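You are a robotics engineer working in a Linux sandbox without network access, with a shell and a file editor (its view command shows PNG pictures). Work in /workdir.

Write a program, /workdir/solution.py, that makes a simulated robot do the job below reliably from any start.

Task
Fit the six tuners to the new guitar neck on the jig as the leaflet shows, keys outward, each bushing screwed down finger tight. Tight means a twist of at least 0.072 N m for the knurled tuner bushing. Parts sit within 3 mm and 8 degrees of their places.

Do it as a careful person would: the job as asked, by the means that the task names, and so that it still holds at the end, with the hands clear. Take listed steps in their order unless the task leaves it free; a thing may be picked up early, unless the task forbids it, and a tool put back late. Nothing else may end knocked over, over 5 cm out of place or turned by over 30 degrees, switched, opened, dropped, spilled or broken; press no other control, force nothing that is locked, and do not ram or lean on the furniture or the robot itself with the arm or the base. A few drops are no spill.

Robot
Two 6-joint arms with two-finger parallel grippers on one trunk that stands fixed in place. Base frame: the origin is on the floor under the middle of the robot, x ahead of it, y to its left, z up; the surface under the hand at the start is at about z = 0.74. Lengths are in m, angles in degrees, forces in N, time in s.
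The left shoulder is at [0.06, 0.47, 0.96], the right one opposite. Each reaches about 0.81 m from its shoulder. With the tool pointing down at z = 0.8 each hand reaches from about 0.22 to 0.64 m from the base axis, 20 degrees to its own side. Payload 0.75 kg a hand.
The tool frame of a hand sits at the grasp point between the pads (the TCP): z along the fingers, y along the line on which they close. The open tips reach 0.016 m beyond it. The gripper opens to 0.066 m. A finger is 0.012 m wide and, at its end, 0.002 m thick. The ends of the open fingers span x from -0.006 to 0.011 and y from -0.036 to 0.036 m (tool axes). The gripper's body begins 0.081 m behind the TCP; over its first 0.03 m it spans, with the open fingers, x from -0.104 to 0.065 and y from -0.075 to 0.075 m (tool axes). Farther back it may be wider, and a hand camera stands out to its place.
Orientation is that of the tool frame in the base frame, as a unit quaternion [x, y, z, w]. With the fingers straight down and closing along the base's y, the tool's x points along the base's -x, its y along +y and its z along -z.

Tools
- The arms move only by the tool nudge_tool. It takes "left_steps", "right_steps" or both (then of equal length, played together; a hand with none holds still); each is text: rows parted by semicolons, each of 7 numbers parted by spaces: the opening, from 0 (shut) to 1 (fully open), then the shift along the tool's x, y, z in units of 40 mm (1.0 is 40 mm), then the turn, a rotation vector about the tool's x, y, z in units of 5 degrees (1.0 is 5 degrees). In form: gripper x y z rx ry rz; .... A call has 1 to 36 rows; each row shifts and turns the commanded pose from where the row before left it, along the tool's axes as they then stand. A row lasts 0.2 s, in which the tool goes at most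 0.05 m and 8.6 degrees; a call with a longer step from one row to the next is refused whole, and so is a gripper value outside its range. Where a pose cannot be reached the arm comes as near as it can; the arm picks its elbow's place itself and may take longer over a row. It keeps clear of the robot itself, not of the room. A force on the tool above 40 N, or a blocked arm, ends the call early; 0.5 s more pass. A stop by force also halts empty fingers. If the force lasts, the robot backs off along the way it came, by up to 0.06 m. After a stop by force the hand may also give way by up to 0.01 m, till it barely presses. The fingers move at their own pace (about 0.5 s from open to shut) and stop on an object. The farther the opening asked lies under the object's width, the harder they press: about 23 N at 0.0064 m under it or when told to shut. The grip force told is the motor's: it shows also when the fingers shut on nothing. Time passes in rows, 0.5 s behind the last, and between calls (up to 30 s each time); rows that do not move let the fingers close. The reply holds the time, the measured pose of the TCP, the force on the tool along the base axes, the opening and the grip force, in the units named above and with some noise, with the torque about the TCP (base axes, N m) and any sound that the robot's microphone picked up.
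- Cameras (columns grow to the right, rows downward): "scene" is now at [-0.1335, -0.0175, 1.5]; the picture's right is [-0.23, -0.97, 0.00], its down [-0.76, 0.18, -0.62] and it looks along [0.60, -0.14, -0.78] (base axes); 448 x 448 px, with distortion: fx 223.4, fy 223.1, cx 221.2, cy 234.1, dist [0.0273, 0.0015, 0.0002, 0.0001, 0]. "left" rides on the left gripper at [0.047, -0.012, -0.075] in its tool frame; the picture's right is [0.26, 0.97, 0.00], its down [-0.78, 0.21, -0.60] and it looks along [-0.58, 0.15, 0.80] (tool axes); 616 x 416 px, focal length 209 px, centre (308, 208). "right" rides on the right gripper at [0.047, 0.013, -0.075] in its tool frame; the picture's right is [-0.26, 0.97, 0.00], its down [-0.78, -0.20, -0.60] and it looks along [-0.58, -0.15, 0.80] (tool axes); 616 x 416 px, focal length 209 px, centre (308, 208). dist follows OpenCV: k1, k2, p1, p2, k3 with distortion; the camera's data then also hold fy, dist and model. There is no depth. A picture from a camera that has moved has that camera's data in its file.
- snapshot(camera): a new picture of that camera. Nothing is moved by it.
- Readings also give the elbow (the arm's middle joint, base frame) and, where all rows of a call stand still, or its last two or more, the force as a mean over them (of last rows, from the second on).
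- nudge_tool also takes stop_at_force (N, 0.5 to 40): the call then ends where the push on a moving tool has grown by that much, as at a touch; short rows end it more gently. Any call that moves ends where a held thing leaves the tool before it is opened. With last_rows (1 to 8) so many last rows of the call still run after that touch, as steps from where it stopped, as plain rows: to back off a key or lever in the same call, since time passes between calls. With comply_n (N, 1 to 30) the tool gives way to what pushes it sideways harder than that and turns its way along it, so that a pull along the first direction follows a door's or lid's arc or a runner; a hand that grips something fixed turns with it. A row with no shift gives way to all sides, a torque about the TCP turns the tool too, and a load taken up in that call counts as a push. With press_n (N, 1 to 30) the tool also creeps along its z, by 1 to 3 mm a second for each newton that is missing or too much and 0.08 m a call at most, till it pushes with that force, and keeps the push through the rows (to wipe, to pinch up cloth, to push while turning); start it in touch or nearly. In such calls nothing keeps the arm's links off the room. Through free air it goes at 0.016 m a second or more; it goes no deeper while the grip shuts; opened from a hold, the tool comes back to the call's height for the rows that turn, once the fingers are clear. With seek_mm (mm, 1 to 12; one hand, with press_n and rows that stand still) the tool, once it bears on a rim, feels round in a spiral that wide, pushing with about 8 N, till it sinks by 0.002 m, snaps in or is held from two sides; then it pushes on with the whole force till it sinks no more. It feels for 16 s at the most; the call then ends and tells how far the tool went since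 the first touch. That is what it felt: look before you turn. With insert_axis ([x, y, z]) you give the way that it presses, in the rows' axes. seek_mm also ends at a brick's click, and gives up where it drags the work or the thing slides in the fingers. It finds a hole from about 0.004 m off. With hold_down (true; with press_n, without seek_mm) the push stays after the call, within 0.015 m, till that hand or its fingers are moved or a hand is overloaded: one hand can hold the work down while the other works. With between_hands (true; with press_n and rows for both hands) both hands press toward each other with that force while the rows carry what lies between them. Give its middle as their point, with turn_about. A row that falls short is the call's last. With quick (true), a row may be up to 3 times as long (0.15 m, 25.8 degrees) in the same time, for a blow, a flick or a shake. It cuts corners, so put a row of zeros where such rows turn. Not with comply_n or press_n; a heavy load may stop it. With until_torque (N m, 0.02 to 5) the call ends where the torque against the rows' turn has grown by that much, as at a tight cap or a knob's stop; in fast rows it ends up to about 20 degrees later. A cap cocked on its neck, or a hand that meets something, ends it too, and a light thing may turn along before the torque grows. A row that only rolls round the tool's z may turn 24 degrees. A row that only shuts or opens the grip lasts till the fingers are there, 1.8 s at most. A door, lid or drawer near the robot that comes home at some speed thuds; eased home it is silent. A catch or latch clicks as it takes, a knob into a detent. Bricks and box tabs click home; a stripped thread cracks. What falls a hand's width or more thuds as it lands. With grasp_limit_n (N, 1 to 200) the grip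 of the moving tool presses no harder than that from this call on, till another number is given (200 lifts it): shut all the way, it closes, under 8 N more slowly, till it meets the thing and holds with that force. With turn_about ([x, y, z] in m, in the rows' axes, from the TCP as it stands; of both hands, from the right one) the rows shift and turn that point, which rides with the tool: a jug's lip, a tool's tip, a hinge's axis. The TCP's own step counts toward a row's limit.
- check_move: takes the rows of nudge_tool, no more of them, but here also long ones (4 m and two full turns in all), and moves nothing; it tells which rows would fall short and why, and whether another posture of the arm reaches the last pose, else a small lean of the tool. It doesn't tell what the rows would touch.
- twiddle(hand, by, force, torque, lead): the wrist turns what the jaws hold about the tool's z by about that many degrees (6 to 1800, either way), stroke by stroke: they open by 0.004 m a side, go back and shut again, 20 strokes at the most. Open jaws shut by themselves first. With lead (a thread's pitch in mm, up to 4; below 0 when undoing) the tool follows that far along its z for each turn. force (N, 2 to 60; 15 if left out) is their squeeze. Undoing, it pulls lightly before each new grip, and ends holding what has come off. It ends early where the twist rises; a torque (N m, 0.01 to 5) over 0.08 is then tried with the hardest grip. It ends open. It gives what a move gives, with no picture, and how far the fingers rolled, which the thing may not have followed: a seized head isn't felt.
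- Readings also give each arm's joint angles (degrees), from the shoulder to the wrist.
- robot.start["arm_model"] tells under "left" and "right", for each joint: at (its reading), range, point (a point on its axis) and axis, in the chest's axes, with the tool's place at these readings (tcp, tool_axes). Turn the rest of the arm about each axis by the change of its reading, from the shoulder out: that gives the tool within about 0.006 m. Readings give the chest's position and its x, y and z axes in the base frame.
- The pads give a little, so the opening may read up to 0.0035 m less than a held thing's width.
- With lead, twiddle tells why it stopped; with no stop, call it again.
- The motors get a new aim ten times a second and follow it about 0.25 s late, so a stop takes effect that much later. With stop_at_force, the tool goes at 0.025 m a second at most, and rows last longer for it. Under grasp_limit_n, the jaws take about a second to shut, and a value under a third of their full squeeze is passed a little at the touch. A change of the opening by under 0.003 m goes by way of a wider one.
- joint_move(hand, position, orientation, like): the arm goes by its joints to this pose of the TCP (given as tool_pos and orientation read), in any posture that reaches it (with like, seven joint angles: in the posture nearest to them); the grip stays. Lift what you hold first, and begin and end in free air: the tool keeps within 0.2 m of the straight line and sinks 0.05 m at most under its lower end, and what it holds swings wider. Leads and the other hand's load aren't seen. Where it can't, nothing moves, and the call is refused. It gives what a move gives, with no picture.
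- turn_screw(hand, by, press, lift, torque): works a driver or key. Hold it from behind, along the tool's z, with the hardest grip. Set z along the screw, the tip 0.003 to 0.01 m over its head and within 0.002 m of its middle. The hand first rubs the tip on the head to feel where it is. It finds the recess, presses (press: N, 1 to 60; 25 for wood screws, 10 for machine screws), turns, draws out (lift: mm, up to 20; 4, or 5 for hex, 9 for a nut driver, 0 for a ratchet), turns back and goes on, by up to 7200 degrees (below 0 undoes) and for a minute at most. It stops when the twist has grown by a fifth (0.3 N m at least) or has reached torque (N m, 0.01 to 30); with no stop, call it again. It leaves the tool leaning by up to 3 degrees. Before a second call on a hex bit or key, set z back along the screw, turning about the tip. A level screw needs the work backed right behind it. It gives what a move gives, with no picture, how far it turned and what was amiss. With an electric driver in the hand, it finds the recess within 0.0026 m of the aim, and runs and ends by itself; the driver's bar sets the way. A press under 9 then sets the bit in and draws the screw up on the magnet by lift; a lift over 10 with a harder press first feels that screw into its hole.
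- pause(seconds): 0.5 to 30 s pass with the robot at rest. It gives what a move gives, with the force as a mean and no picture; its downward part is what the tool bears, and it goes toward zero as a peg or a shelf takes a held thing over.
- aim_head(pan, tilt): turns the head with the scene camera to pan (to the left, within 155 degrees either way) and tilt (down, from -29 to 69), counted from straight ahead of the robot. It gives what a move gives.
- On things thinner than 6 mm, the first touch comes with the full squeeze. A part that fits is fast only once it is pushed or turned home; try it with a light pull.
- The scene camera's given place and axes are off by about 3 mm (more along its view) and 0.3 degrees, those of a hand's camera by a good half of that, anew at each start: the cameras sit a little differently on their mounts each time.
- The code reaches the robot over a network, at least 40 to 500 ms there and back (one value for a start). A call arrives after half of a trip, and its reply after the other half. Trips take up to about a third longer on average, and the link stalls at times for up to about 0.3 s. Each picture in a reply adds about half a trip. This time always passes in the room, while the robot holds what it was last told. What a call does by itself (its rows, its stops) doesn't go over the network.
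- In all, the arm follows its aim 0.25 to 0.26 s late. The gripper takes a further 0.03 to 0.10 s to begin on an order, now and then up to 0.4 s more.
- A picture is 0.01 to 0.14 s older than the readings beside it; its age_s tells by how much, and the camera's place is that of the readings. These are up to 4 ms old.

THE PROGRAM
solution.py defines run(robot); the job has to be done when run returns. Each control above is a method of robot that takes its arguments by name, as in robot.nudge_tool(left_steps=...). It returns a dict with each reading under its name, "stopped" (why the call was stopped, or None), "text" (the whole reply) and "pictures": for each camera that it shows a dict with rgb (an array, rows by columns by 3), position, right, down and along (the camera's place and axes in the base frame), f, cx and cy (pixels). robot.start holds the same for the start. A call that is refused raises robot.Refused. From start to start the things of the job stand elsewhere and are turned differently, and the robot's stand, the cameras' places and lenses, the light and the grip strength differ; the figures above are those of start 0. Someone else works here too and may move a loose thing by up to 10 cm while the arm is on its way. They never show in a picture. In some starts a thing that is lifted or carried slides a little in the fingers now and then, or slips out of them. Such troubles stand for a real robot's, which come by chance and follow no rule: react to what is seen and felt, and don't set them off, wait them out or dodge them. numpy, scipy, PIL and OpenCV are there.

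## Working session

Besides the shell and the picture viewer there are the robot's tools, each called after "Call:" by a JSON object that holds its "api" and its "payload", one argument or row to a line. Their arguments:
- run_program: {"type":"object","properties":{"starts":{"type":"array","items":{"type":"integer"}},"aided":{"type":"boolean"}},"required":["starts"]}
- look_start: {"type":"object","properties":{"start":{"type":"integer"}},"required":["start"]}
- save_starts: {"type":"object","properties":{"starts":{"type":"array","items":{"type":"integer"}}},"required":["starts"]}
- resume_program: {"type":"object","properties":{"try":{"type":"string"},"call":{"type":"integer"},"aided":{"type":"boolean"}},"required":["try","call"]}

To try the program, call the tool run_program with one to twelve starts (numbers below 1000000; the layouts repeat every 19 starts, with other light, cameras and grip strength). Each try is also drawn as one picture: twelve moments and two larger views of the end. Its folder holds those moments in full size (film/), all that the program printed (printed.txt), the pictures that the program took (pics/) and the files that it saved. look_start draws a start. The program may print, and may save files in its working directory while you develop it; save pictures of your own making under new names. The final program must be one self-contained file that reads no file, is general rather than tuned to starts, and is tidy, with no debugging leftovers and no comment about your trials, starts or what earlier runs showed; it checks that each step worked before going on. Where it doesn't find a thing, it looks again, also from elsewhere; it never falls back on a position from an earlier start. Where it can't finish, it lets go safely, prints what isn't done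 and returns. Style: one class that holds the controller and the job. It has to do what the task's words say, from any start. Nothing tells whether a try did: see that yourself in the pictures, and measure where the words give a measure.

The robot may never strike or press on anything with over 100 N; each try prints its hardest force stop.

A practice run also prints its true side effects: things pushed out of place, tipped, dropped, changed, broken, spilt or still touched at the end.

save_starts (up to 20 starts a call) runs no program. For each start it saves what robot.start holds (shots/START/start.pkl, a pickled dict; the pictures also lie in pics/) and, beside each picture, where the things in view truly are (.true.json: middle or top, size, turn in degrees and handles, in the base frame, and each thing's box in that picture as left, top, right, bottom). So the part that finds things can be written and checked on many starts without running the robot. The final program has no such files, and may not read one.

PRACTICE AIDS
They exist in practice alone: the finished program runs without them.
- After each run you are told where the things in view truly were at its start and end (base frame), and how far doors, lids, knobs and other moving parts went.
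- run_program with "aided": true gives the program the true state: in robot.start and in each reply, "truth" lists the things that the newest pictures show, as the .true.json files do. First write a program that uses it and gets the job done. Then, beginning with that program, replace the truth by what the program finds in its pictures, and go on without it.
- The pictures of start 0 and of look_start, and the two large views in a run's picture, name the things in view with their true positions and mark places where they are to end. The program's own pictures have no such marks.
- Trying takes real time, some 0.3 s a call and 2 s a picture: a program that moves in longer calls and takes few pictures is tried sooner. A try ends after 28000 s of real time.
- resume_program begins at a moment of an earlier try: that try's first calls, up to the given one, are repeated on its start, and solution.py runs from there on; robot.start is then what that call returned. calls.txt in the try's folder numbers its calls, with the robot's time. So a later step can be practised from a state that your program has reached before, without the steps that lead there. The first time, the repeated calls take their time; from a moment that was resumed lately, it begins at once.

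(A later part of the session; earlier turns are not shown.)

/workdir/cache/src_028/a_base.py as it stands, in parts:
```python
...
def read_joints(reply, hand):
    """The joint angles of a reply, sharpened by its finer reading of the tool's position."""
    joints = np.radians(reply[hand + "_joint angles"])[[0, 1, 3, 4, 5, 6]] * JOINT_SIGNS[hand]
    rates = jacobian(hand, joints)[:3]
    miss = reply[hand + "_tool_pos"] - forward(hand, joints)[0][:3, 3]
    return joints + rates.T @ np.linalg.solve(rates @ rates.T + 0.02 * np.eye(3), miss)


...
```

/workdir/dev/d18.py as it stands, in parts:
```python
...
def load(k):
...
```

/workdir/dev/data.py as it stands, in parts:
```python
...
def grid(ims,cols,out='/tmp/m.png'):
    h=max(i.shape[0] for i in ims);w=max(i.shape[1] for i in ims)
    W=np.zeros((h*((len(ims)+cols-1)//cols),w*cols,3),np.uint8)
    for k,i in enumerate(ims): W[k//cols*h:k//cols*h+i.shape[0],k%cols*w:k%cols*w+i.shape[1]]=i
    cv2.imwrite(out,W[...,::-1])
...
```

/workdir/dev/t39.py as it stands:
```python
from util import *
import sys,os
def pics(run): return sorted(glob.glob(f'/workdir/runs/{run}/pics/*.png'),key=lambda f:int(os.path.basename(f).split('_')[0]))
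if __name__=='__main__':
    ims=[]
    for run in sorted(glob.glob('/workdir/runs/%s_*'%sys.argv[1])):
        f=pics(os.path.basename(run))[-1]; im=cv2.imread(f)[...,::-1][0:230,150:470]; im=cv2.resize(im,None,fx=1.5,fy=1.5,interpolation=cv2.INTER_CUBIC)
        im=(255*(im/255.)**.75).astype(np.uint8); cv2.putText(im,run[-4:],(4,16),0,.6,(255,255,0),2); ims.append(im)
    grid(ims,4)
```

View /tmp/m.png

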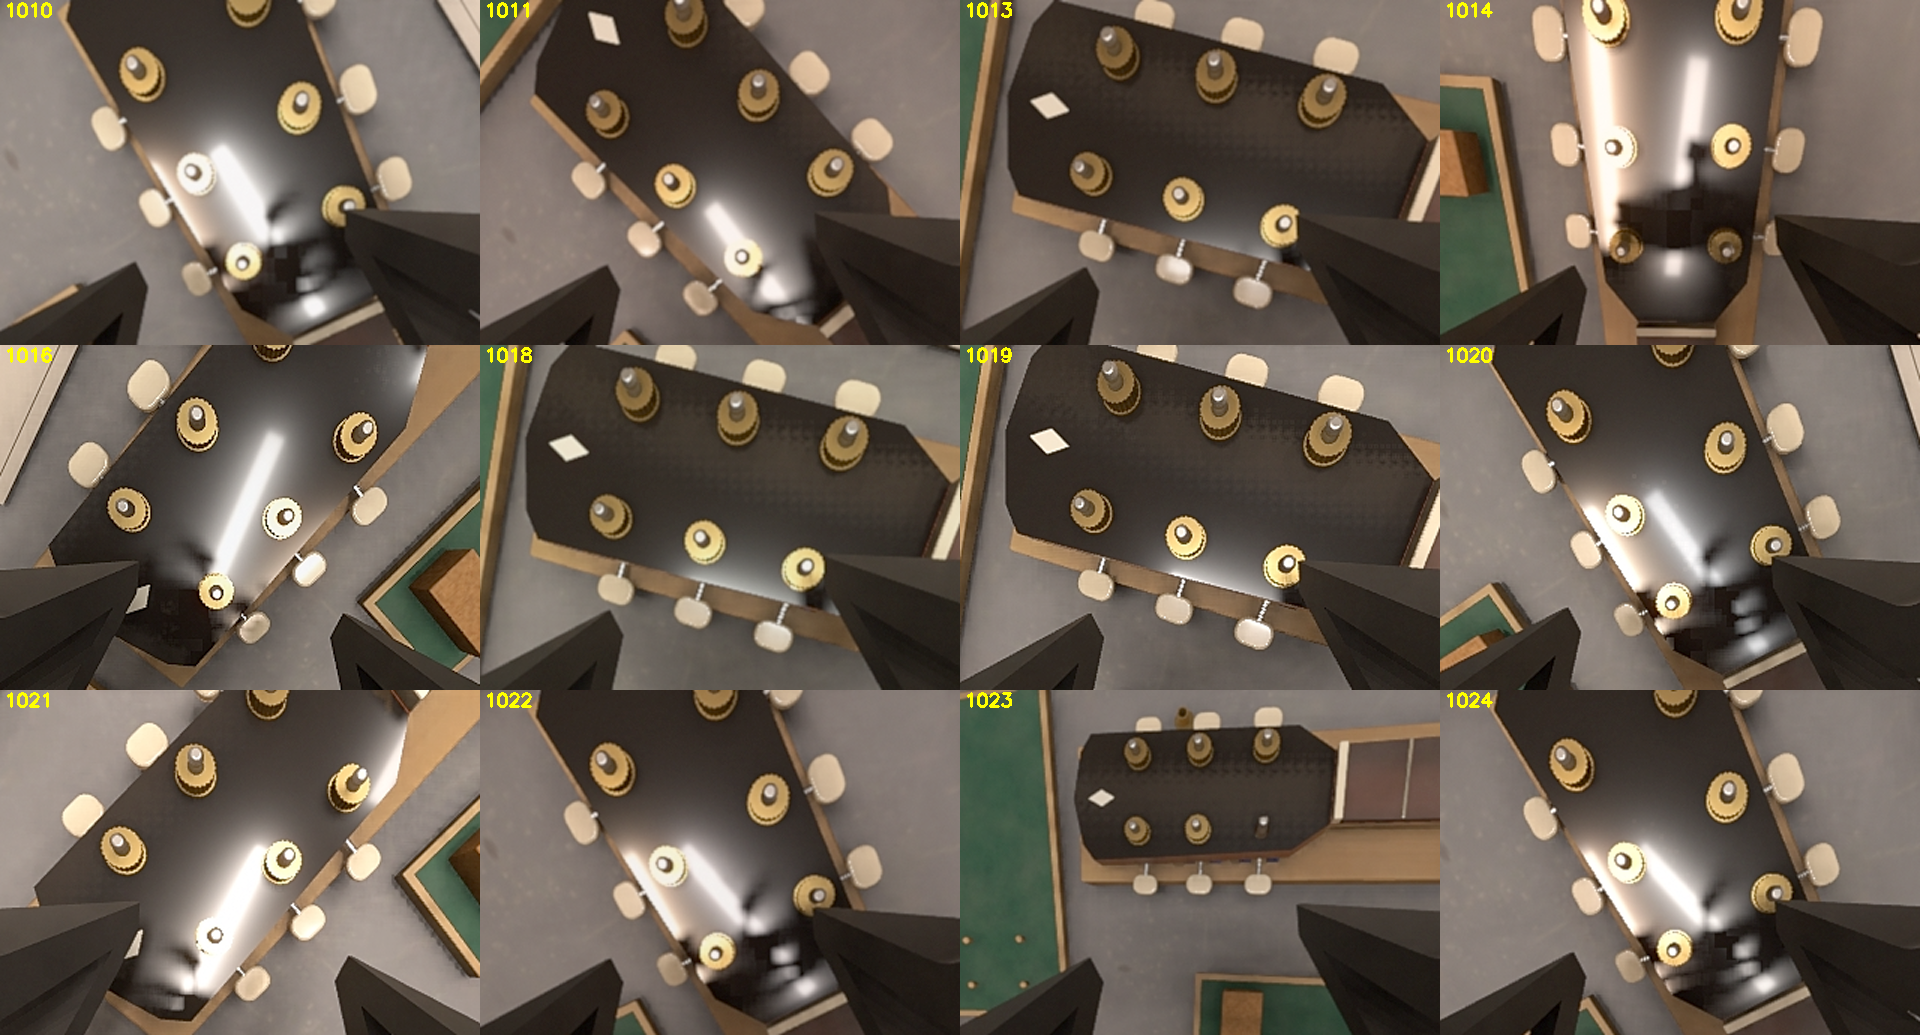

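```bash
cd /workdir/dev; sed -n 500,556p ../runs/028_start1023/calls.txt | tr '\n' ';'; echo; cat > t40.py <<'E'
from t39 import *
run=sys.argv[1]; a,b=map(int,sys.argv[2:4]); ims=[]
for f in pics(run):
    n=int(os.path.basename(f).split('_')[0])
    if a<=n<=b:
        im=cv2.imread(f)[...,::-1][20:230,190:430]; im=cv2.resize(im,None,fx=2,fy=2,interpolation=cv2.INTER_CUBIC)
        im=(255*(im/255.)**.7).astype(np.uint8); cv2.putText(im,os.path.basename(f)[:-4],(4,16),0,.6,(255,255,0),2); ims.append(im)
        j=json.load(open(f[:-4]+'.json')); print(os.path.basename(f),j.get('position'),j.get('along'))
grid(ims,4)
E
python t40.py 028_start1023 506 556
```

```text
500 738.3 s snapshot;501 740.8 s nudge_tool;502 741.6 s joint_move;503 744.0 s nudge_tool;504 745.3 s nudge_tool;505 746.3 s nudge_tool;506 746.4 s snapshot;507 751.1 s nudge_tool;508 756.7 s nudge_tool;509 756.7 s snapshot;510 758.2 s nudge_tool;511 759.0 s joint_move;512 759.8 s joint_move;513 760.6 s joint_move;514 761.4 s joint_move;515 762.2 s joint_move;516 763.4 s nudge_tool;517 764.5 s nudge_tool;518 764.5 s snapshot;519 767.9 s nudge_tool;520 768.0 s snapshot;521 768.9 s joint_move;522 769.7 s joint_move;523 770.5 s joint_move;524 771.4 s joint_move;525 772.1 s joint_move;526 772.2 s snapshot;527 773.1 s nudge_tool;528 773.2 s snapshot;529 774.1 s joint_move;530 774.9 s joint_move;531 775.7 s joint_move;532 776.5 s joint_move;533 777.3 s joint_move;534 778.1 s joint_move;535 779.0 s joint_move;536 779.8 s joint_move;537 780.6 s joint_move;538 780.6 s snapshot;539 781.5 s nudge_tool;540 781.6 s snapshot;541 782.7 s joint_move;542 783.4 s joint_move;543 784.2 s joint_move;544 784.3 s snapshot;545 785.2 s joint_move;546 786.0 s joint_move;547 787.1 s nudge_tool;548 788.1 s nudge_tool;549 789.3 s nudge_tool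;550 789.3 s snapshot;551 795.3 s nudge_tool;552 795.4 s snapshot;553 801.7 s nudge_tool;554 801.7 s snapshot;555 807.8 s nudge_tool;556 807.8 s snapshot;
524_left.png [0.5594, 0.1055, 0.8353] [0.5944, -0.7905, -0.1479]
549_left.png [0.5585, 0.1057, 0.8322] [0.5959, -0.7872, -0.1586]
555_left.png [0.5587, 0.1077, 0.8361] [0.5909, -0.7914, -0.1562]
```

View /tmp/m.png

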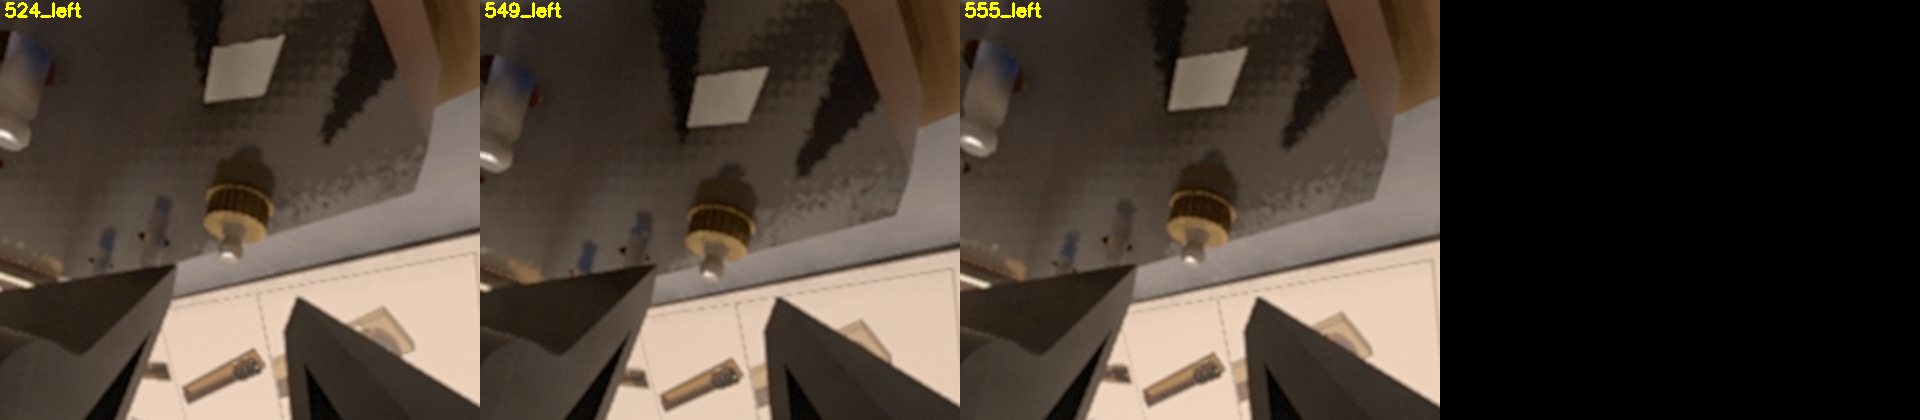

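```bash
cd /workdir/dev; python t40.py 028_start1023 556 615
```

```text
559_right.png [0.2352, 0.0197, 0.8288] [0.976, 0.1184, -0.1824]
568_right.png [0.2535, 0.0171, 0.803] [0.9769, 0.1115, -0.1824]
570_right.png [0.5294, -0.0553, 0.8524] [0.9042, 0.4052, -0.1354]
576_right.png [0.5318, -0.0479, 0.8457] [0.9012, 0.4207, -0.1038]
578_right.png [0.5314, -0.0497, 0.8528] [0.8999, 0.4215, -0.1123]
588_right.png [0.5307, -0.0482, 0.8452] [0.9025, 0.42, -0.0958]
590_right.png [0.5298, -0.0482, 0.8522] [0.9019, 0.4171, -0.1122]
594_right.png [0.5378, -0.0423, 0.839] [0.9023, 0.4164, -0.111]
600_right.png [0.5354, -0.0408, 0.8601] [0.8967, 0.4274, -0.1153]
603_right.png [0.5909, -0.0636, 0.9365] [-0.1634, 0.0379, -0.9859]
605_right.png [0.5321, -0.0863, 0.8947] [0.7908, 0.5769, -0.2045]
607_right.png [0.5306, -0.0382, 1.0224] [-0.1331, 0.1818, -0.9743]
610_left.png [0.5235, 0.0864, 0.9172] [-0.2561, -0.094, -0.9621]
612_left.png [0.4961, 0.1369, 0.8648] [0.7289, -0.5268, -0.4374]
614_left.png [0.6021, 0.1323, 0.9016] [-0.1853, 0.0655, -0.9805]
```

View /tmp/m.png

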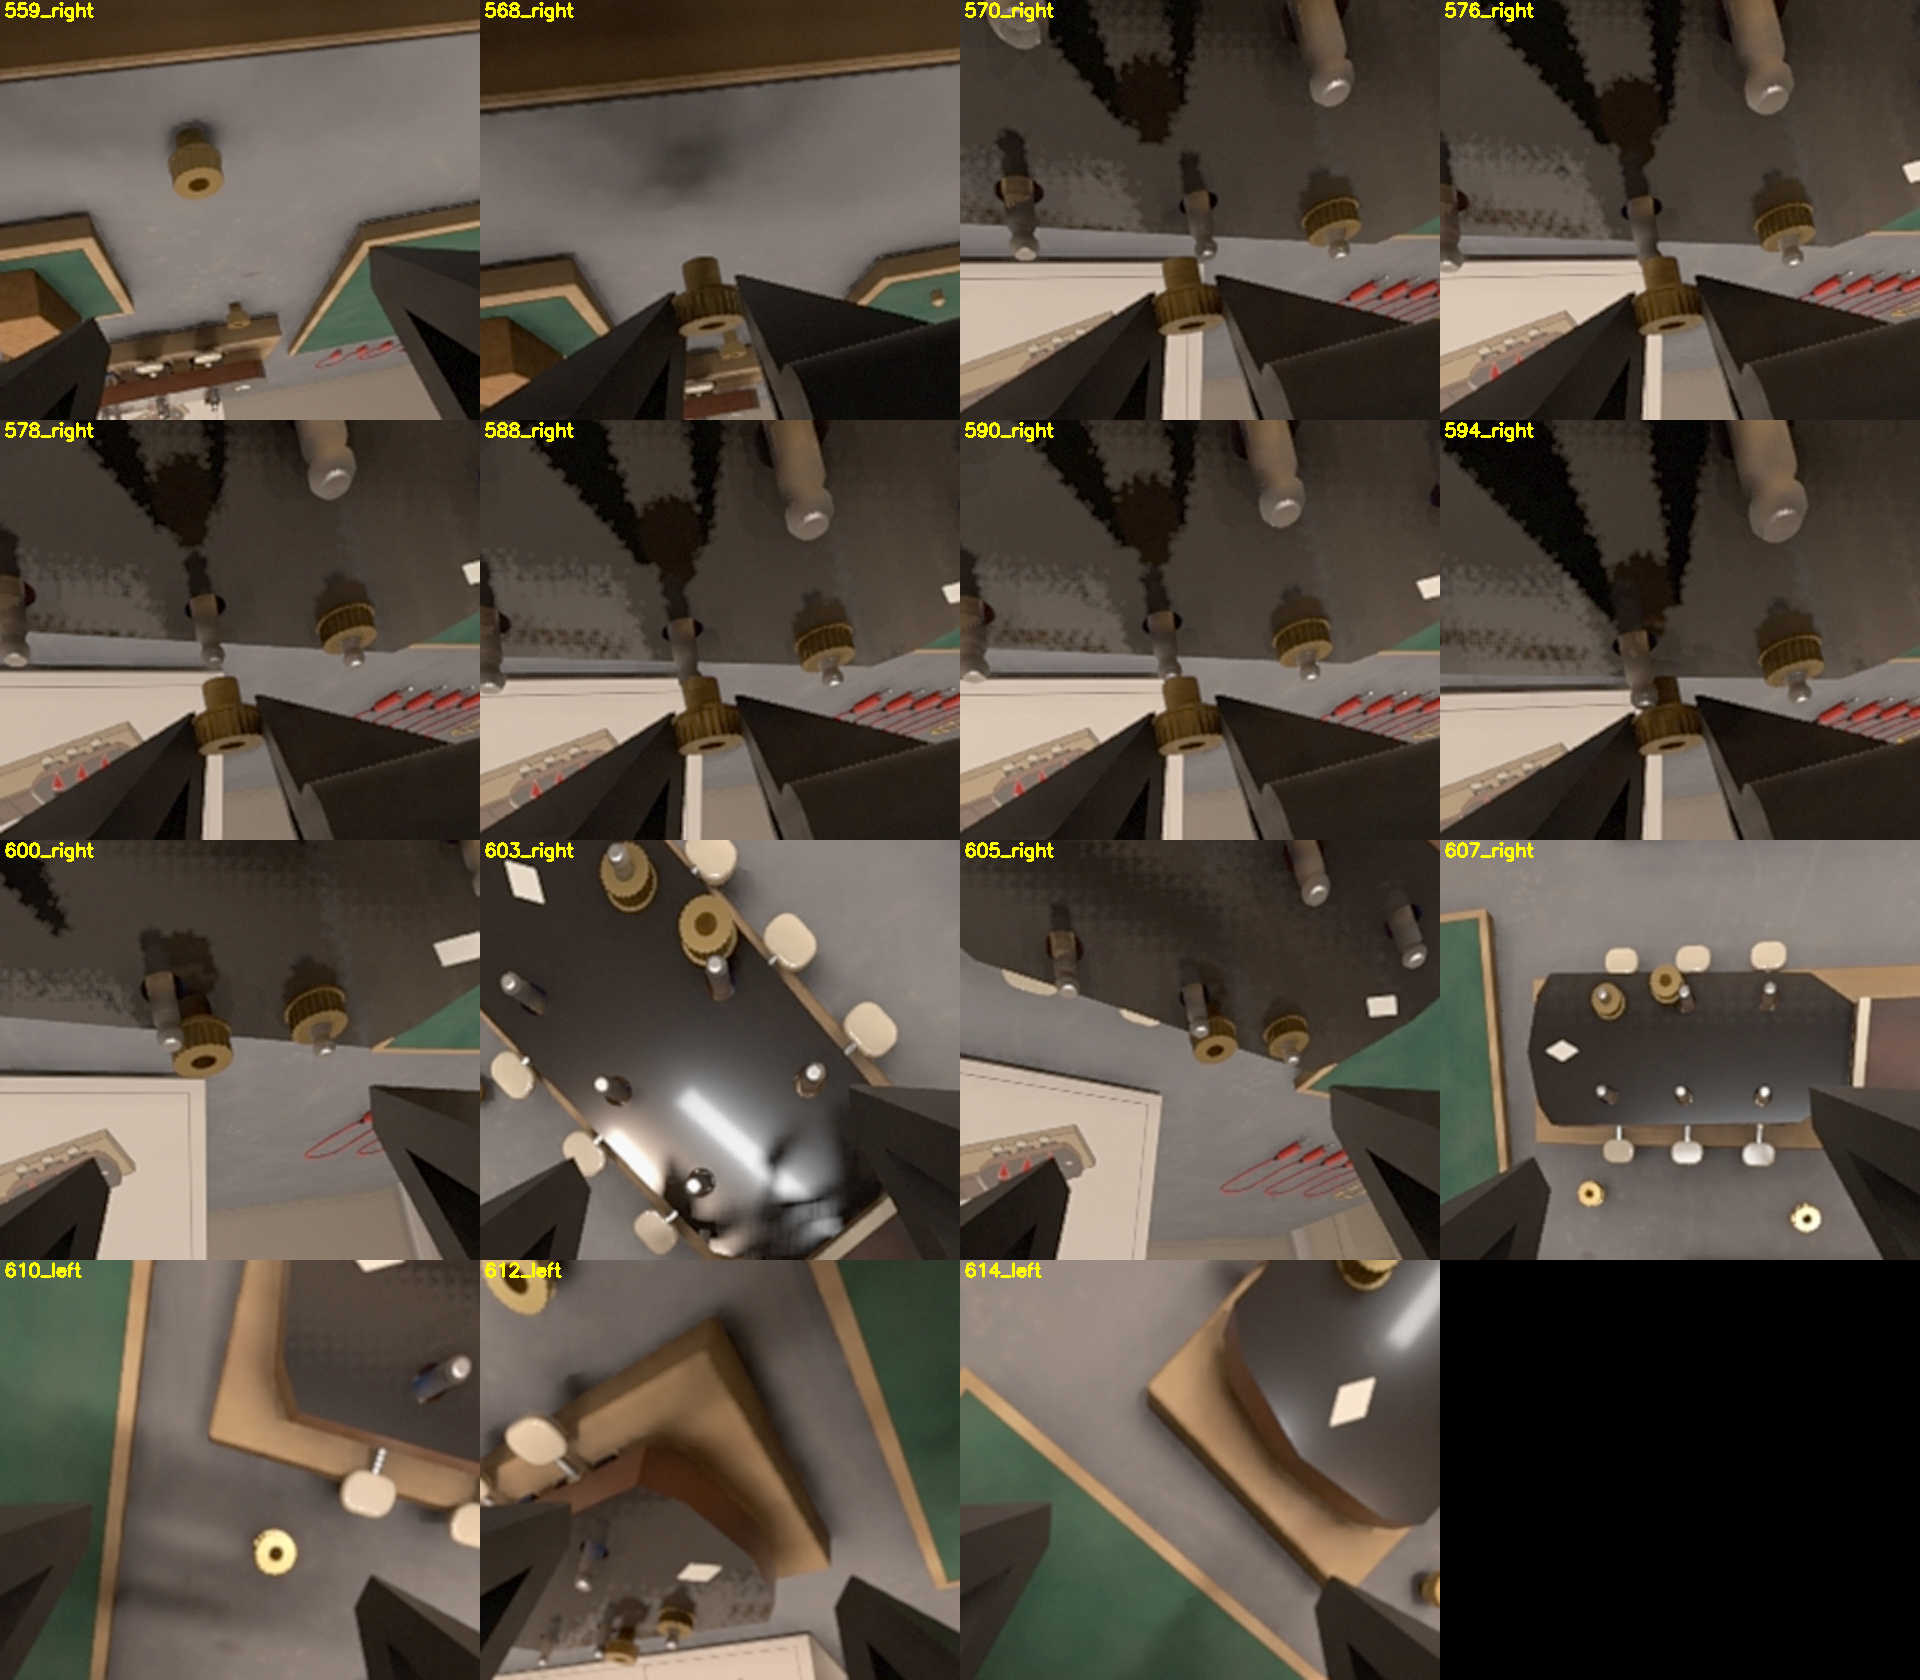

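```bash
cd /workdir; sed -n 245,385p src/b_shapes.py
```

```text
SHAPES["stand"] = shape(*[block(oblong(-44, 44, *ends), -NECK_REST, top, WOOD, edges="")
                          for ends, top in (((-565, -20), -14), ((-565, -480), 5), ((-120, -20), 5))])
SHAPES["leaflet"] = shape(*[block(oblong(126 + 10 * k, 400, -200, 400), 0, 30 + 35 * k, PEARL, edges="")
                            for k in range(7)])
LANDMARKS = ("jig", "board", "neck")


MIDDLE = dict(tuner=np.array([13, 0, 8]) * MM, bushing=np.array([0, 0, 9]) * MM)

# Where the fingers pinch each kind of part, and how thick it is there.
PINCH_POINT = dict(tuner=np.array([0, 0, 28 * MM]), bushing=np.array([0, 0, 11.8 * MM]))
PINCH_WIDTH = dict(tuner=4.8 * MM, bushing=14.2 * MM, neck=44.5 * MM)
GRIP_MARGIN = 14 * MM

# Where a part can be held whichever way it lies, and how wide the fingers open for that.
BULK_POINT = dict(tuner=np.array([0, 0, 6 * MM]), bushing=np.array([0, 0, 10 * MM]))
BULK_OPENING = dict(tuner=40 * MM, bushing=28 * MM)

# Points on the pads that can take a part, as far aside of and behind the fingertip, with their costs.
PAD_POINTS = dict(tuner=[(0, 7.5, 0), (2.4, 2.8, 0.6), (-2.4, 2.8, 0.6)],
                  bushing=[(0, 3.6, 0), (2.4, 2.8, 0.3), (-2.4, 2.8, 0.3), (3.8, 1.5, 1.2), (-3.8, 1.5, 1.2)])
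NECK_BALANCE, NECK_ENDS = np.array([0, -290, 15]) * MM, np.array([(0, 0, 0), (0, -560, 0)]) * MM

# Each kind of part is fitted to a landmark, at a height in its frame.
SEAT_BASE = dict(tuner=("jig", (0, 0, JIG_TOP)), bushing=("neck", (0, -POCKETS[0][1], HEAD_TOP - SLEEVE_TOP)))
RIM_HEIGHT = dict(tuner=POCKET_WALL * MM, bushing=22.6 * MM)
PLUNGE = dict(tuner=5.5 * MM, bushing=8.5 * MM)
ENTRY = dict(tuner=1.6 * MM, bushing=3.3 * MM)
CAPTURE = dict(tuner=0.8 * MM, bushing=1.8 * MM)
AIMING_ERROR = dict(tuner=np.array([0.7, 0.55]) * MM, bushing=np.array([1.7, 0.7]) * MM)
AIMING_BIAS = dict(tuner=0, bushing=np.array([0.45, 0]) * MM)
DEPTH_BLUR = dict(tuner=0.8 * MM, bushing=2.5 * MM)
RELEASE_HEIGHT = dict(tuner=0, bushing=7 * MM)
SEAT_SLACK = dict(tuner=2 * MM, bushing=12 * MM)
SEAT_PLAY = dict(tuner=(1, (0.6, 0.6, 1.5), (3, 3, 3)),
                 post=(0, (0.8, 0.8, 0.3), (0, 0, 0)),
                 head=(2, (0.7, 0.7, 3), (0.5, 0.5, 0)))
STOP_ROOM = dict(tuner=36 * MM, bushing=22 * MM)
UNSEEN = dict(tuner=12, bushing=2)
GRAZING = dict(tuner=0, bushing=0.15 / DEG)
AIM = dict(tuner=0.4 * MM, bushing=0.6 * MM)
THREAD_LENGTH, THREAD_TURN = 3 * MM, 1080 * DEG

SEARCH_GRID = lattice(np.arange(-0.272, 0.16, 0.0015), np.arange(-0.33, 0.75, 0.0015), [0]).reshape(288, -1, 3)
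MAP_CORNER, MAP_SIZE = np.array([0, -0.85]), (1000, 1700)


def cells(points):
    """The cells of the terrain's map that lie under points."""
    indices = np.clip(((points[..., :2] - MAP_CORNER) / MM).astype(np.int32), 0, np.int32(MAP_SIZE) - 1)
    return indices[..., 0], indices[..., 1]


def clearance(kind, poses, heights):
    """How far a part is over a map of heights, for one pose or many."""
    corners = carry(poses, SHAPES[kind].corners)
    return (corners[..., 2] - heights[cells(corners)]).min(-1)


def misplacement(kind, pose, heights):
    """What it takes off a pose's fit that the part would float or sink into things."""
    return max(abs(clearance(kind, pose, heights)) - 3 * MM, 0) / 0.1


def cores(kind, pose):
    """The middles of the blocks of which a part is made."""
    return carry(pose, [item.corners.mean(0) for item in SHAPES[kind].blocks])


def aiming_spots(kind, sight):
    """Shifts by which the aim at a seat may be off, mostly along the line of sight, and their chances."""
    draws, along = lattice(*[np.linspace(-3.2, 3.2, 21)] * 2), unit(sight * (1, 1, 0))
    shifts = (draws * AIMING_ERROR[kind] + AIMING_BIAS[kind]) @ [along, np.cross(UP, along)]
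    return shifts, (1 + (draws ** 2).sum(1) / 5) ** -3.5


def capture(kind, spots, landings):
    """How likely a part goes in from each of some landings, for each spot at which its seat may be."""
    return np.exp(-(distance(spots[:, :2], landings[:, None, :2]) / CAPTURE[kind]) ** 4)


def askew(pose):
    """How far a part's axis is from the vertical, be it upright or upside down."""
    return np.minimum(tilt(pose), np.pi - tilt(pose))


def levelled(kind, pose, heights):
    """A nearly level pose of a part, set flat on the surface that lies nearest to its foot."""
    pose = swung(pose, np.cross(pose[:3, 2], UP * np.sign(pose[2, 2])), carry(pose, SHAPES[kind].corners.mean(0)))
    corners = carry(pose, SHAPES[kind].corners)
    drops = heights[cells(corners)] - corners[:, 2].min()
    return shifted(pose, drops[abs(drops).argmin()] * UP)


@cache
def hand_points(hand, opening):
    """Points on a hand that must stay clear of things, and by how much."""
    fingers = skin(finger_shape(opening), 5 * MM)
    fingers = fingers[(fingers[:, 2] > -25 * MM) | (abs(fingers[:, 0]) > 17 * MM)]
    fingers = fingers[(fingers[:, 2] > -25 * MM) | (np.arange(len(fingers)) % 3 == 0)]
    points = np.vstack([fingers, GRIPPERS[hand].points])
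    return points, np.clip((FINGERTIP[2] - points[:, 2]) / 15, 0, 4 * MM)


def pad(aside, depth):
    """Tool poses about a point of the pads that lies so far aside of and behind the fingertip."""
    return frame(origin=-FINGERTIP - np.stack([aside, 0 * aside, -depth], -1) * MM)


def pinch(kind, heading, lean, aside, depth):
    """Tool poses in a part's frame that lay a point of the pads on its pinch point."""
    return frame(leaning(heading, lean), PINCH_POINT[kind]) @ pad(aside, depth)


def grasp_set(kind):
    """Tool poses in a part's frame, as grasps by their turns about the part's axis, and their costs."""
    leans = np.array([10, 20, 28, 35, 41, 46, 51, 56, 66, 78, 90, 102, 114, 124, 129, 134, 140, 160])
    lean, index, heading = lattice(np.r_[0, leans, -leans] * DEG, range(len(PAD_POINTS[kind])), FULL_CIRCLE).T
    aside, depth, costs = np.array(PAD_POINTS[kind])[index.astype(int)].T
    poses = pinch(kind, heading, lean, aside, depth)
    if kind == "bushing":
        return Record(poses=poses.reshape(-1, 24, 4, 4), costs=costs[::24])
    tips = hand_points("left", PINCH_WIDTH[kind] + GRIP_MARGIN)[0], hand_points("left", PINCH_WIDTH[kind])[0]
    tips = np.vstack([points[points[:, 2] > -25 * MM] for points in tips])
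    tuner = shape(*[SHAPES[kind].blocks[k] for k in (0, 1, 4)])
    gaps = (carry(pose, tips) @ tuner.normals.T - tuner.offsets for pose in poses)
    free = [np.maximum.reduceat(gap, tuner.firsts, axis=1).min() > 0.7 * MM for gap in gaps]
    return Record(poses=poses[free, None], costs=costs[free])


def grounded(kind, poses):
    """Poses of a part, moved so that its lowest point and its middle lie over the origin."""
    corners = carry(poses, SHAPES[kind].corners)
    return shifted(poses, -np.concatenate([corners.mean(-2)[..., :2], corners.min(-2)[..., 2:]], -1))


GRASPS = {kind: grasp_set(kind) for kind in PINCH_POINT}
```

```bash
cd /workdir/dev; cat ins.py; sed -n 130,185p ../src/b_shapes.py
```

```text
import sys; sys.path.insert(0,'/workdir/dev')
from util import *
run,a,b=sys.argv[1],int(sys.argv[2]),int(sys.argv[3])
D=pickle.load(open('/workdir/runs/%s/views.pkl'%run,'rb'))
for v in D['views']:
    if a<=v['number']<=b and v.get('held'):
        k,p,s=v['parts'][v['held'][0]]
        T=[t for t in v['truth'] if KIND.get(t['name'])==k]
        if not T: continue
        t=min(T,key=lambda t:distance(t['centre'],p[:3,3]))
        seats=[v['marks']['jig']@frame(about(2,np.pi*(x<0)),np.array([x,y,21+18*(k=='bushing')])*MM) for x,y in POCKETS]
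        seat=min(seats,key=lambda q:distance(q[:3,3],p[:3,3]))
        U=[u for u in v['truth'] if KIND.get(u['name'])=='tuner']; u=min(U,key=lambda u:distance(tpose(u)[:3,3],seat[:3,3])) if U else None
        rel=(tpose(t)[:3,3]-tpose(u)[:3,3])/MM if u and k=='bushing' else ''
        g=inverse(v['tool'])@p
        print(v['number'],fmt(step_to(spun_like(seat,p) if k=='bushing' else seat,p)),t['centre'],t['tilt'],t['foot_top_z'],'true rel',rel,'w%.1f'%(v['width']/MM),'pinch',(carry(g,PINCH_POINT[k])/MM).round(1),{k[0]:round(a,2) for k,a in v['agreement'].items()})


def board_shape():
    return shape(block(oblong(-135, 135, -90, 90), 0, BOARD_TOP, WOOD, edges=""),
                 patch(oblong(-129.7, 129.7, -84.7, 84.7), BOARD_TOP, FELT, 4),
                 *[block(ring(3, 8) + peg, BOARD_TOP, BOARD_TOP + 6, WOOD, edges="") for peg in PEGS])


# The neck's frame lies between the two holes nearest its tip, level with its back.
NECK_REST, HEAD_TOP, FRETBOARD_TOP = 27, 18.8, 25


def neck_shape():
    half = np.array([(21.4, -126.8), (36.9, -103.8), (41, 33.4), (30, 41.7)])
    fretboard = [(27.7, -588), (21.4, -132), (-21.4, -132), (-27.7, -588)]
    frets = -132 - 630 * (1 - 2 ** (-np.arange(22) / 12))
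    dots = [frets[k - 1:k + 1].mean() for k in (3, 5, 7, 9, 15, 17, 19)]
    blocks = [block(np.vstack([half, (0, 47.6), half[::-1] * (-1, 1)]), 4, HEAD_TOP, BLACK, 4, edges="top"),
              block(fretboard, 0, FRETBOARD_TOP, ROSEWOOD, 6, edges="top"),
              block(oblong(-21.4, 21.4, -132, -126.8), 4, 26.5, PEARL, 4, edges="top"),
              patch(np.array([(5.6, 27), (0, 37), (-5.6, 27), (0, 17)]), HEAD_TOP, PEARL)]
    blocks += [patch(ring(5.1, 10) + (x, y - POCKETS[0][1]), HEAD_TOP, HOLE, 4) for x, y in POCKETS]
    blocks += [patch(oblong(-18, 18, y - 0.9, y + 0.9), FRETBOARD_TOP, PEARL, 12) for y in frets[1:]]
    blocks += [patch(ring(3.3, 8) + (0, y), FRETBOARD_TOP, PEARL, 4) for y in dots]
    return shape(*blocks)


# A tuner stands on the middle of its housing, with x toward the key and z up the post.
HOUSING_TOP, POST_TOP = 11, 40.6


def tuner_shape():
    along_key = frame([[0, 0, 1], [1, 0, 0], [0, 1, 0]], [0, 0, 6 * MM])
    return shape(block(rounded(19.6, 21.7, 3.5), 0.6, HOUSING_TOP, STEEL, 2.5),
                 block(ring(4.1, 12), HOUSING_TOP, 17, STEEL, 3, edges="side"),
                 block(ring(2.5, 12), 17, POST_TOP, STEEL, 2.5, edges="top side"),
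                 block(ring(1.3, 8), 10, 23, STEEL, 3, pose=along_key, edges="side"),
                 block(rounded(13.8, 18.7, 5.4) + (30, 0), 4.8, 7.6, CREAM, 2.5, edges="top foot"))


# A bushing stands on the end of its sleeve, with z toward its knurled head.
SLEEVE_TOP, BUSHING_TOP = 8.2, 15


def bushing_shape():
    return shape(block(ring(4.1), 0, SLEEVE_TOP, BRASS, edges="foot side"),
                 block(ring(8, 24), SLEEVE_TOP, SLEEVE_TOP + 1, BRASS, edges="foot"),
                 block(ring(7.4, 24), SLEEVE_TOP + 1, BUSHING_TOP, BRASS, edges="top side"),
                 patch(ring(3, 12), BUSHING_TOP, HOLE),
                 block(ring(3.1, 12), -0.05, 0.05, HOLE, edges="top", pose=frame(about(0, np.pi))))


def finger_shape(opening):
    """Both fingers in the tool's frame, at an opening in metres."""
    blocks = []
    for side in (-1, 1):
```

```bash
cd /workdir; cat src/c_vision.py; nproc
```

```text
# ---------------------------------------------------------------- pictures

TEMPLATE_PITCH, TEMPLATE_SIZE = dict(tuner=2 * MM, bushing=1 * MM), 44


def make_view(picture):
    """A picture with its camera's data and an empty mask of what is hidden in it."""
    axes = np.array([picture["right"], picture["down"], picture["along"]], float).T
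    left, _, right = np.linalg.svd(axes)
    image = np.asarray(picture["rgb"], np.float32)
    return Record(image=image, pose=frame(left @ right, picture["position"]),
                  focal=picture["f"], centre=np.array([picture["cx"], picture["cy"]]) - 0.5,
                  hidden=np.zeros(image.shape[:2], np.uint8))


def project(view, points):
    local = (points - view.pose[:3, 3]) @ view.pose[:3, :3]
    return local[..., :2] * (view.focal / np.maximum(local[..., 2:], 1e-3)) + view.centre


def pixel_indices(view, poses, points):
    """Where the points of a shape fall in the flattened picture, for each of many poses."""
    lens = np.array([[view.focal, 0, view.centre[0] + 0.5, 0], [0, view.focal, view.centre[1] + 0.5, 0], [0, 0, 1, 0]])
    matrices = (lens @ inverse(view.pose) @ poses).astype(np.float32).swapaxes(0, 1)
    column, row, depth = matrices @ np.c_[points, np.ones(len(points))].T.astype(np.float32)
    scale, (height, width) = 1 / np.maximum(depth, 1e-3), view.hidden.shape
    row, column = np.clip(row * scale, 0, height - 1), np.clip(column * scale, 0, width - 1)
    return row.astype(np.int32) * width + column.astype(np.int32)


def rays(view, pixels):
    flat = (np.asarray(pixels, float) - view.centre) / view.focal
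    return np.concatenate([flat, np.ones(flat.shape[:-1] + (1,))], -1) @ view.pose[:3, :3].T


def sample(image, pixels):
    """The image's values at a two-dimensional array of pixel positions."""
    return cv2.remap(image, np.clip(pixels, -9, 9999).astype(np.float32), None, cv2.INTER_LINEAR,
                     borderMode=cv2.BORDER_REPLICATE)


def shows(view, pixels, hidden=None):
    hidden = view.hidden if hidden is None else hidden
    height, width = hidden.shape
    column, row = np.moveaxis(np.clip(pixels, 0, (width - 1, height - 1)).round().astype(int), -1, 0)
    return (column > 1) & (column < width - 2) & (row > 1) & (row < height - 2) & (hidden[row, column] == 0)


def paint(canvas, view, blocks, pose, value=None, grow=0):
    """Fills the pixels that blocks cover, with a value or with their material."""
    eye, along = view.pose[:3, 3], view.pose[:3, 2]
    for item in blocks:
        corners = carry(pose, item.corners)
        depth = (corners - eye) @ along - 5 * MM
        if depth.min() < 0:
            near, far = lattice(np.flatnonzero(depth < 0), np.flatnonzero(depth >= 0)).T
            share = (depth[far] / (depth[far] - depth[near]))[:, None]
            corners = np.vstack([corners[depth >= 0], corners[far] + share * (corners[near] - corners[far])])
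        if len(corners):
            hull = cv2.convexHull((project(view, corners) * 8).astype(np.int32))
            colour = int(item.stuff if value is None else value)
            cv2.fillConvexPoly(canvas, hull, colour, shift=3)
            if grow:
                cv2.polylines(canvas, [hull], True, colour, 2 * grow, shift=3)


def tones(image):
    """Log of red to green, of blue to green, and of brightness."""
    red, green, blue = np.moveaxis(np.log(image + 6), -1, 0)
    return np.stack([red - green, blue - green, green], -1)


def find_edges(view, edges, pose, reach, hidden=None):
    """Seeks a shape's edges in a picture, up to a number of pixels from where a pose puts them.

    Gives for each edge point its place, how its pixel moves with it, how far off the
    edge was found, and how distinct that edge is.
    """
    points = carry(pose, edges.points)
    pixels = project(view, points)
    seen = shows(view, pixels, hidden)
    edges, points, pixels = some(edges, seen), points[seen], pixels[seen]
    if not len(points):
        return Record(points=points, rates=points, misses=np.zeros(0), strength=np.zeros(0), stuff=edges.stuff)
    moves = (project(view, points[:, None] + 1e-5 * np.eye(3)) - pixels[:, None]) / 1e-5
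    along = unit(np.einsum("nk,nkp->np", edges.tangents @ pose[:3, :3].T, moves))
    across = along[:, ::-1] * (-1, 1)
    rates = np.einsum("nkp,np->nk", moves, across)
    flip = np.sign((rates * (edges.outward @ pose[:3, :3].T)).sum(1))[:, None]
    across, rates = across * flip, rates * flip
    offsets = np.arange(-reach - 1, reach + 1.01, 0.5)
    line = pixels[:, None] + offsets[:, None] * across[:, None]
    profile = sum(sample(view.image, line + k * along[:, None]) for k in (-0.8, 0, 0.8)) / 3
    fall = profile[:, :-2] - profile[:, 2:]
    level = profile[:, 1:-1] + 12
    brighter = (fall / level).mean(2, keepdims=True)
    colour = np.linalg.norm(fall - brighter * level, axis=2) * 2
    change = np.hypot(fall.mean(2), colour)
    blend = CONTRAST[edges.stuff] * edges.border[:, None]
    change = np.where(blend.any(1)[:, None], np.einsum("nlc,nc->nl", fall, blend), change)
    offsets, inner = offsets[2:-2], change[:, 1:-1]
    peaks = (inner >= change[:, :-2]) & (inner >= change[:, 2:]) & (inner > 0)
    contrast = inner / np.sqrt(level[:, 1:-1].mean(2) * 100)
    best = np.where(peaks, np.sqrt(abs(contrast)) * np.exp(-0.5 * (offsets / reach) ** 2), 0).argmax(1)
    each = np.arange(len(best))
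    before, peak, after = (change[each, best + k] for k in range(3))
    between = 0.25 * (before - after) / np.minimum(before - 2 * peak + after, -1e-6)
    return Record(points=points, rates=rates, misses=offsets[best] + np.clip(between, -0.25, 0.25),
                  strength=np.clip(contrast[each, best] * peaks[each, best] / 0.08 - 0.25, 0, 1), stuff=edges.stuff)


def edge_rows(found, pivot):
    """How the found edges' pixels move with a step of the shape about a pivot."""
    return np.hstack([found.rates, np.cross(found.points - pivot, found.rates)])


def edge_weights(found, reach, worth=50):
    """Weights that favour distinct, near edges and count them as so many separate ones at most."""
    weights = found.strength / (1 + (found.misses / max(reach / 3, 0.45)) ** 2) ** 2
    return weights * min(1, worth / max(weights.sum(), 1)) / max(0.35, reach / 6) ** 2


def agreement(found):
    """The share of a shape's edge points that lie on an edge of the picture."""
    return float(np.mean(found.strength * np.exp(-0.5 * (found.misses / 0.7) ** 2))) if len(found.misses) else 0.0


def surface_points(body, generator, count=700):
    """Points over a shape and round it, as seen from above, with their materials."""
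    points = generator.uniform(body.corners.min(0) - 0.03, body.corners.max(0) + 0.03, (count, 3)) * (1, 1, 0)
    eye = np.array([0, 0, 100.0])
    first, stuff = cast(body, eye, points)
    points[:, 2] = np.where(np.isfinite(first), (1 - first) * eye[2], body.corners[:, 2].max() / 2)
    for mark in body.patches:
        stuff[(points @ mark.normals[:-2].T < mark.offsets[:-2]).all(1)] = mark.stuff
    return points, stuff


def resemblance(shades, stuff):
    """How much tones look like a material, be the picture dull or vivid."""
    scale = np.float32((8, 8, 1.8))
    colour, shades = scale * np.float32(COLOURS[stuff]), scale * shades
    vividness = np.clip(shades @ colour / (colour @ colour + 1e-6), 0.6, 1.3)
    return np.exp(-((shades - vividness[..., None] * colour) ** 2 @ np.ones(3, np.float32)))


def likeness(view, grey):
    """For each material, how well each pixel speaks for it; zero where hidden."""
    shades = tones(cv2.GaussianBlur(view.image, (0, 0), 0.8)) - np.float32(grey)
    maps = np.zeros((13,) + view.hidden.shape, np.float32)
    for stuff in (WOOD, FELT, BLACK, ROSEWOOD):
        maps[stuff] = resemblance(shades, stuff) - 0.2
    maps[TABLETOP] = 0.1 - maps.max(0)
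    maps[:, view.hidden > 0] = maps[:, [0, -1]] = maps[:, :, [0, -1]] = 0
    return maps.reshape(13, -1)


def edge_maps(view):
    """For eight directions, how much an edge that runs that way stands out at each pixel."""
    shades = tones(cv2.GaussianBlur(view.image, (0, 0), 0.7) + 14) * np.float32((1.5, 1.5, 1))
    across, down = (cv2.Sobel(shades, -1, *order, scale=1 / 8) for order in ((1, 0), (0, 1)))
    wide, high, mixed = (product @ np.ones(3, np.float32) for product in (across ** 2, down ** 2, across * down))
    strength = np.sqrt(wide + high)
    nearby = np.maximum(0.04, 0.6 * cv2.dilate(strength, np.ones((5, 5))))
    strength = np.clip(strength / nearby - 0.3, 0, 1) * (view.hidden == 0)
    doubled = np.arctan2(-2 * mixed, high - wide)
    maps = [strength * np.maximum(np.cos(doubled - np.float32(k * np.pi / 4)), 0) ** 2 for k in range(8)]
    maps = np.array([cv2.GaussianBlur(m, (0, 0), 1) - cv2.blur(m, (15, 15)) for m in maps])
    maps[:, [0, -1]] = maps[:, :, [0, -1]] = 0
    return maps.reshape(8, -1)


def edge_directions(view, edges, pose):
    """Which of eight ways a shape's edges run in a picture."""
    run = project(view, carry(pose, edges.points + 1e-5 * edges.tangents)) - project(view, carry(pose, edges.points))
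    return (np.arctan2(run[:, 1], run[:, 0]) * 8 / np.pi).round().astype(int) % 8


def hunt(clues, pivot, spread, generator):
    """The step about a pivot, within a covariance, that lays points where the maps of their kinds are highest.

    Each clue is a view, its maps, the kinds of the points and the points.
    """
    root = np.linalg.cholesky(spread + 1e-12 * np.eye(6))

    def scores(draws):
        steps = draws @ root.T
        poses = frame(turn(steps[:, 3:]), pivot + steps[:, :3])
        return sum(maps[kinds, pixel_indices(view, poses, points - pivot)].mean(1) - 0.001 * (draws ** 2).sum(1)
                   for view, maps, kinds, points in clues)

    draws = generator.normal(size=(2500, 6)) * 1.2
    for jitter in (0.3, 0.2, 0.12, 0.08, 0.05, 0.03, 0.02, 0.01):
        best = draws[np.argsort(-scores(draws))[:30]]
        pairs = generator.integers(30, size=(3, 500))
        draws = best[pairs[0]] + 0.4 * (best[pairs[1]] - best[pairs[2]]) + generator.normal(size=(500, 6)) * jitter
        draws = np.vstack([best, draws])
    return root @ best[0]


def fit_shape(views, body, pose, spread, reaches, step=np.zeros(6)):
    """A shape's pose from its edges in some views and from a prior with this covariance, and its fit."""
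    for reach in reaches:
        now, information, pull, fits = stepped(pose, step), np.zeros((6, 6)), np.zeros(6), []
        for view in views:
            found = find_edges(view, outline(body, carry(inverse(now), view.pose[:3, 3])), now, reach, view.cover)
            rows = edge_rows(found, now[:3, 3])
            weighted = rows.T * edge_weights(found, reach)
            information += weighted @ rows
            pull += weighted @ found.misses
            fits.append(agreement(found))
        step = spread @ np.linalg.solve(np.eye(6) + information @ spread, pull + information @ step)
    return stepped(pose, step), np.mean(fits)


def looseness(shifts, twists, axes=np.eye(3), pivot=np.zeros(3)):
    """The covariance of a pose that may shift along three axes and twist about them at a pivot beside it."""
    root = lever(-pivot) @ np.kron(np.eye(2), axes) * np.r_[np.multiply(shifts, MM), np.multiply(twists, DEG)]
    return root @ root.T


def sliding(shift, twist):
    """The covariance of a pose that may slide and twist on the table."""
    return looseness((shift, shift, 0), (0, 0, twist))


def oddness(view, points, hidden):
    """How much a grid of points stands out in a view from all that runs straight through it, and how well they show."""
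    pixels = project(view, points)
    seen = cv2.erode(shows(view, pixels, hidden).astype(np.uint8), np.ones((3, 3)))
    shades = cv2.GaussianBlur(tones(sample(view.image, pixels) + 14), (0, 0), 0.8) * np.float32((1.5, 1.5, 1))
    lines, unseen = (np.ones((1, 21)), np.ones((21, 1))), 9 * (1 - seen[..., None].astype(np.float32))
    above = shades - np.maximum(*[cv2.morphologyEx(shades + unseen, cv2.MORPH_OPEN, line) for line in lines])
    below = np.minimum(*[cv2.morphologyEx(shades - unseen, cv2.MORPH_CLOSE, line) for line in lines]) - shades
    odd = np.clip(np.linalg.norm(np.maximum(np.maximum(above, below), 0), axis=2) / 0.4 - 0.2, 0, 1)
    sight = view.pose[:3, 3] - points
    return odd, seen * sight[..., 2] ** 2 / np.linalg.norm(sight, axis=-1) ** 4


def turned_to(view, point, pitch, size):
    """What a view shows round a point, as if the camera looked straight at it, at a pitch per pixel."""
    eye = view.pose[:3, 3]
    along = unit(point - eye)
    right = unit(np.cross(view.pose[:3, 1], along))
    turned = Record(pose=frame(np.c_[right, np.cross(along, right), along], eye),
                    focal=distance(point, eye) / pitch, centre=np.full(2, (size - 1) / 2))
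    pixels = project(view, eye + rays(turned, np.indices((size, size)).T))
    turned.image, turned.hidden = sample(view.image, pixels), ~shows(view, pixels, view.cover)
    return turned


@cache
def templates(kind):
    """A part as seen from all sides: its poses in a camera's axes, and a matrix that scores their edges."""
    body, pitch, poses, columns = SHAPES[kind], TEMPLATE_PITCH[kind], [], []
    for polar in np.arange(0, 181, 12) * DEG:
        for heading in np.linspace(0, 2 * np.pi, int(30 * np.sin(polar) * (kind == "tuner")) + 1, endpoint=False):
            rolls = about(2, np.arange(30) * 12 * DEG)
            rolled = frame(rolls @ about(1, polar) @ about(2, heading)) @ frame(origin=-MIDDLE[kind])
            edges = outline(body, carry(inverse(rolled[0]), -0.14 * UP))
            points, run = carry(rolled, edges.points), edges.tangents @ rolled[:, :3, :3].swapaxes(1, 2)
            pixels = points[..., :2] / (1 + points[..., 2:] / 0.14) / pitch + TEMPLATE_SIZE / 2
            column, row = pixels.astype(int).transpose(2, 0, 1)
            way = (np.arctan2(run[..., 1], run[..., 0]) * 8 / np.pi).round().astype(int) % 8
            poses += list(rolled)
            columns += [np.unique(cell) for cell in (way * TEMPLATE_SIZE + row) * TEMPLATE_SIZE + column]
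    counts = np.array([len(cell) for cell in columns])
    weights = np.repeat(counts ** -0.7, counts).astype(np.float32)
    entries = weights, np.concatenate(columns), np.r_[0, counts.cumsum()]
    return np.array(poses), csr_matrix(entries, (len(poses), 8 * TEMPLATE_SIZE ** 2))


def likelihood(kind, poses):
    """A weight that favours the ways in which a part tends to lie."""
    upright = tilt(poses) < 12 * DEG
    if kind == "tuner":
        return 1 + 0.1 * upright - 0.15 * (tilt(poses) > 135 * DEG)
    return 1 + 0.1 * upright + 0.1 * (askew(poses) < 12 * DEG)


def guesses(view, kind, point, count):
    """The most likely poses of a part that shows near a point; their distance from the camera is left open."""
    pitch, size = TEMPLATE_PITCH[kind], TEMPLATE_SIZE + 24
    turned = turned_to(view, point, pitch / 2, 2 * size)
    maps = edge_maps(turned).reshape(8, size, 2, size, 2).max((2, 4))
    patches = np.lib.stride_tricks.sliding_window_view(maps, (25, 25), (1, 2)).reshape(-1, 25 * 25)
    poses, matrix = templates(kind)
    scores = matrix @ patches
    row, column = np.divmod(scores.argmax(1), 25)
    poses = turned.pose @ shifted(poses, np.c_[column - 12, row - 12, np.full(len(row), turned.focal / 2)] * pitch)
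    scores = scores.max(1) * likelihood(kind, poses)
    marks = carry(poses, np.array([[0, 0, 0], [0, 0, 0.03], [0.03 * (kind == "tuner"), 0, 0]]))
    chosen = []
    for _ in range(count):
        chosen.append(scores.argmax())
        scores[distance(marks, marks[chosen[-1]]).max(1) < 13 * MM] = -1
    return poses[chosen]
2
```

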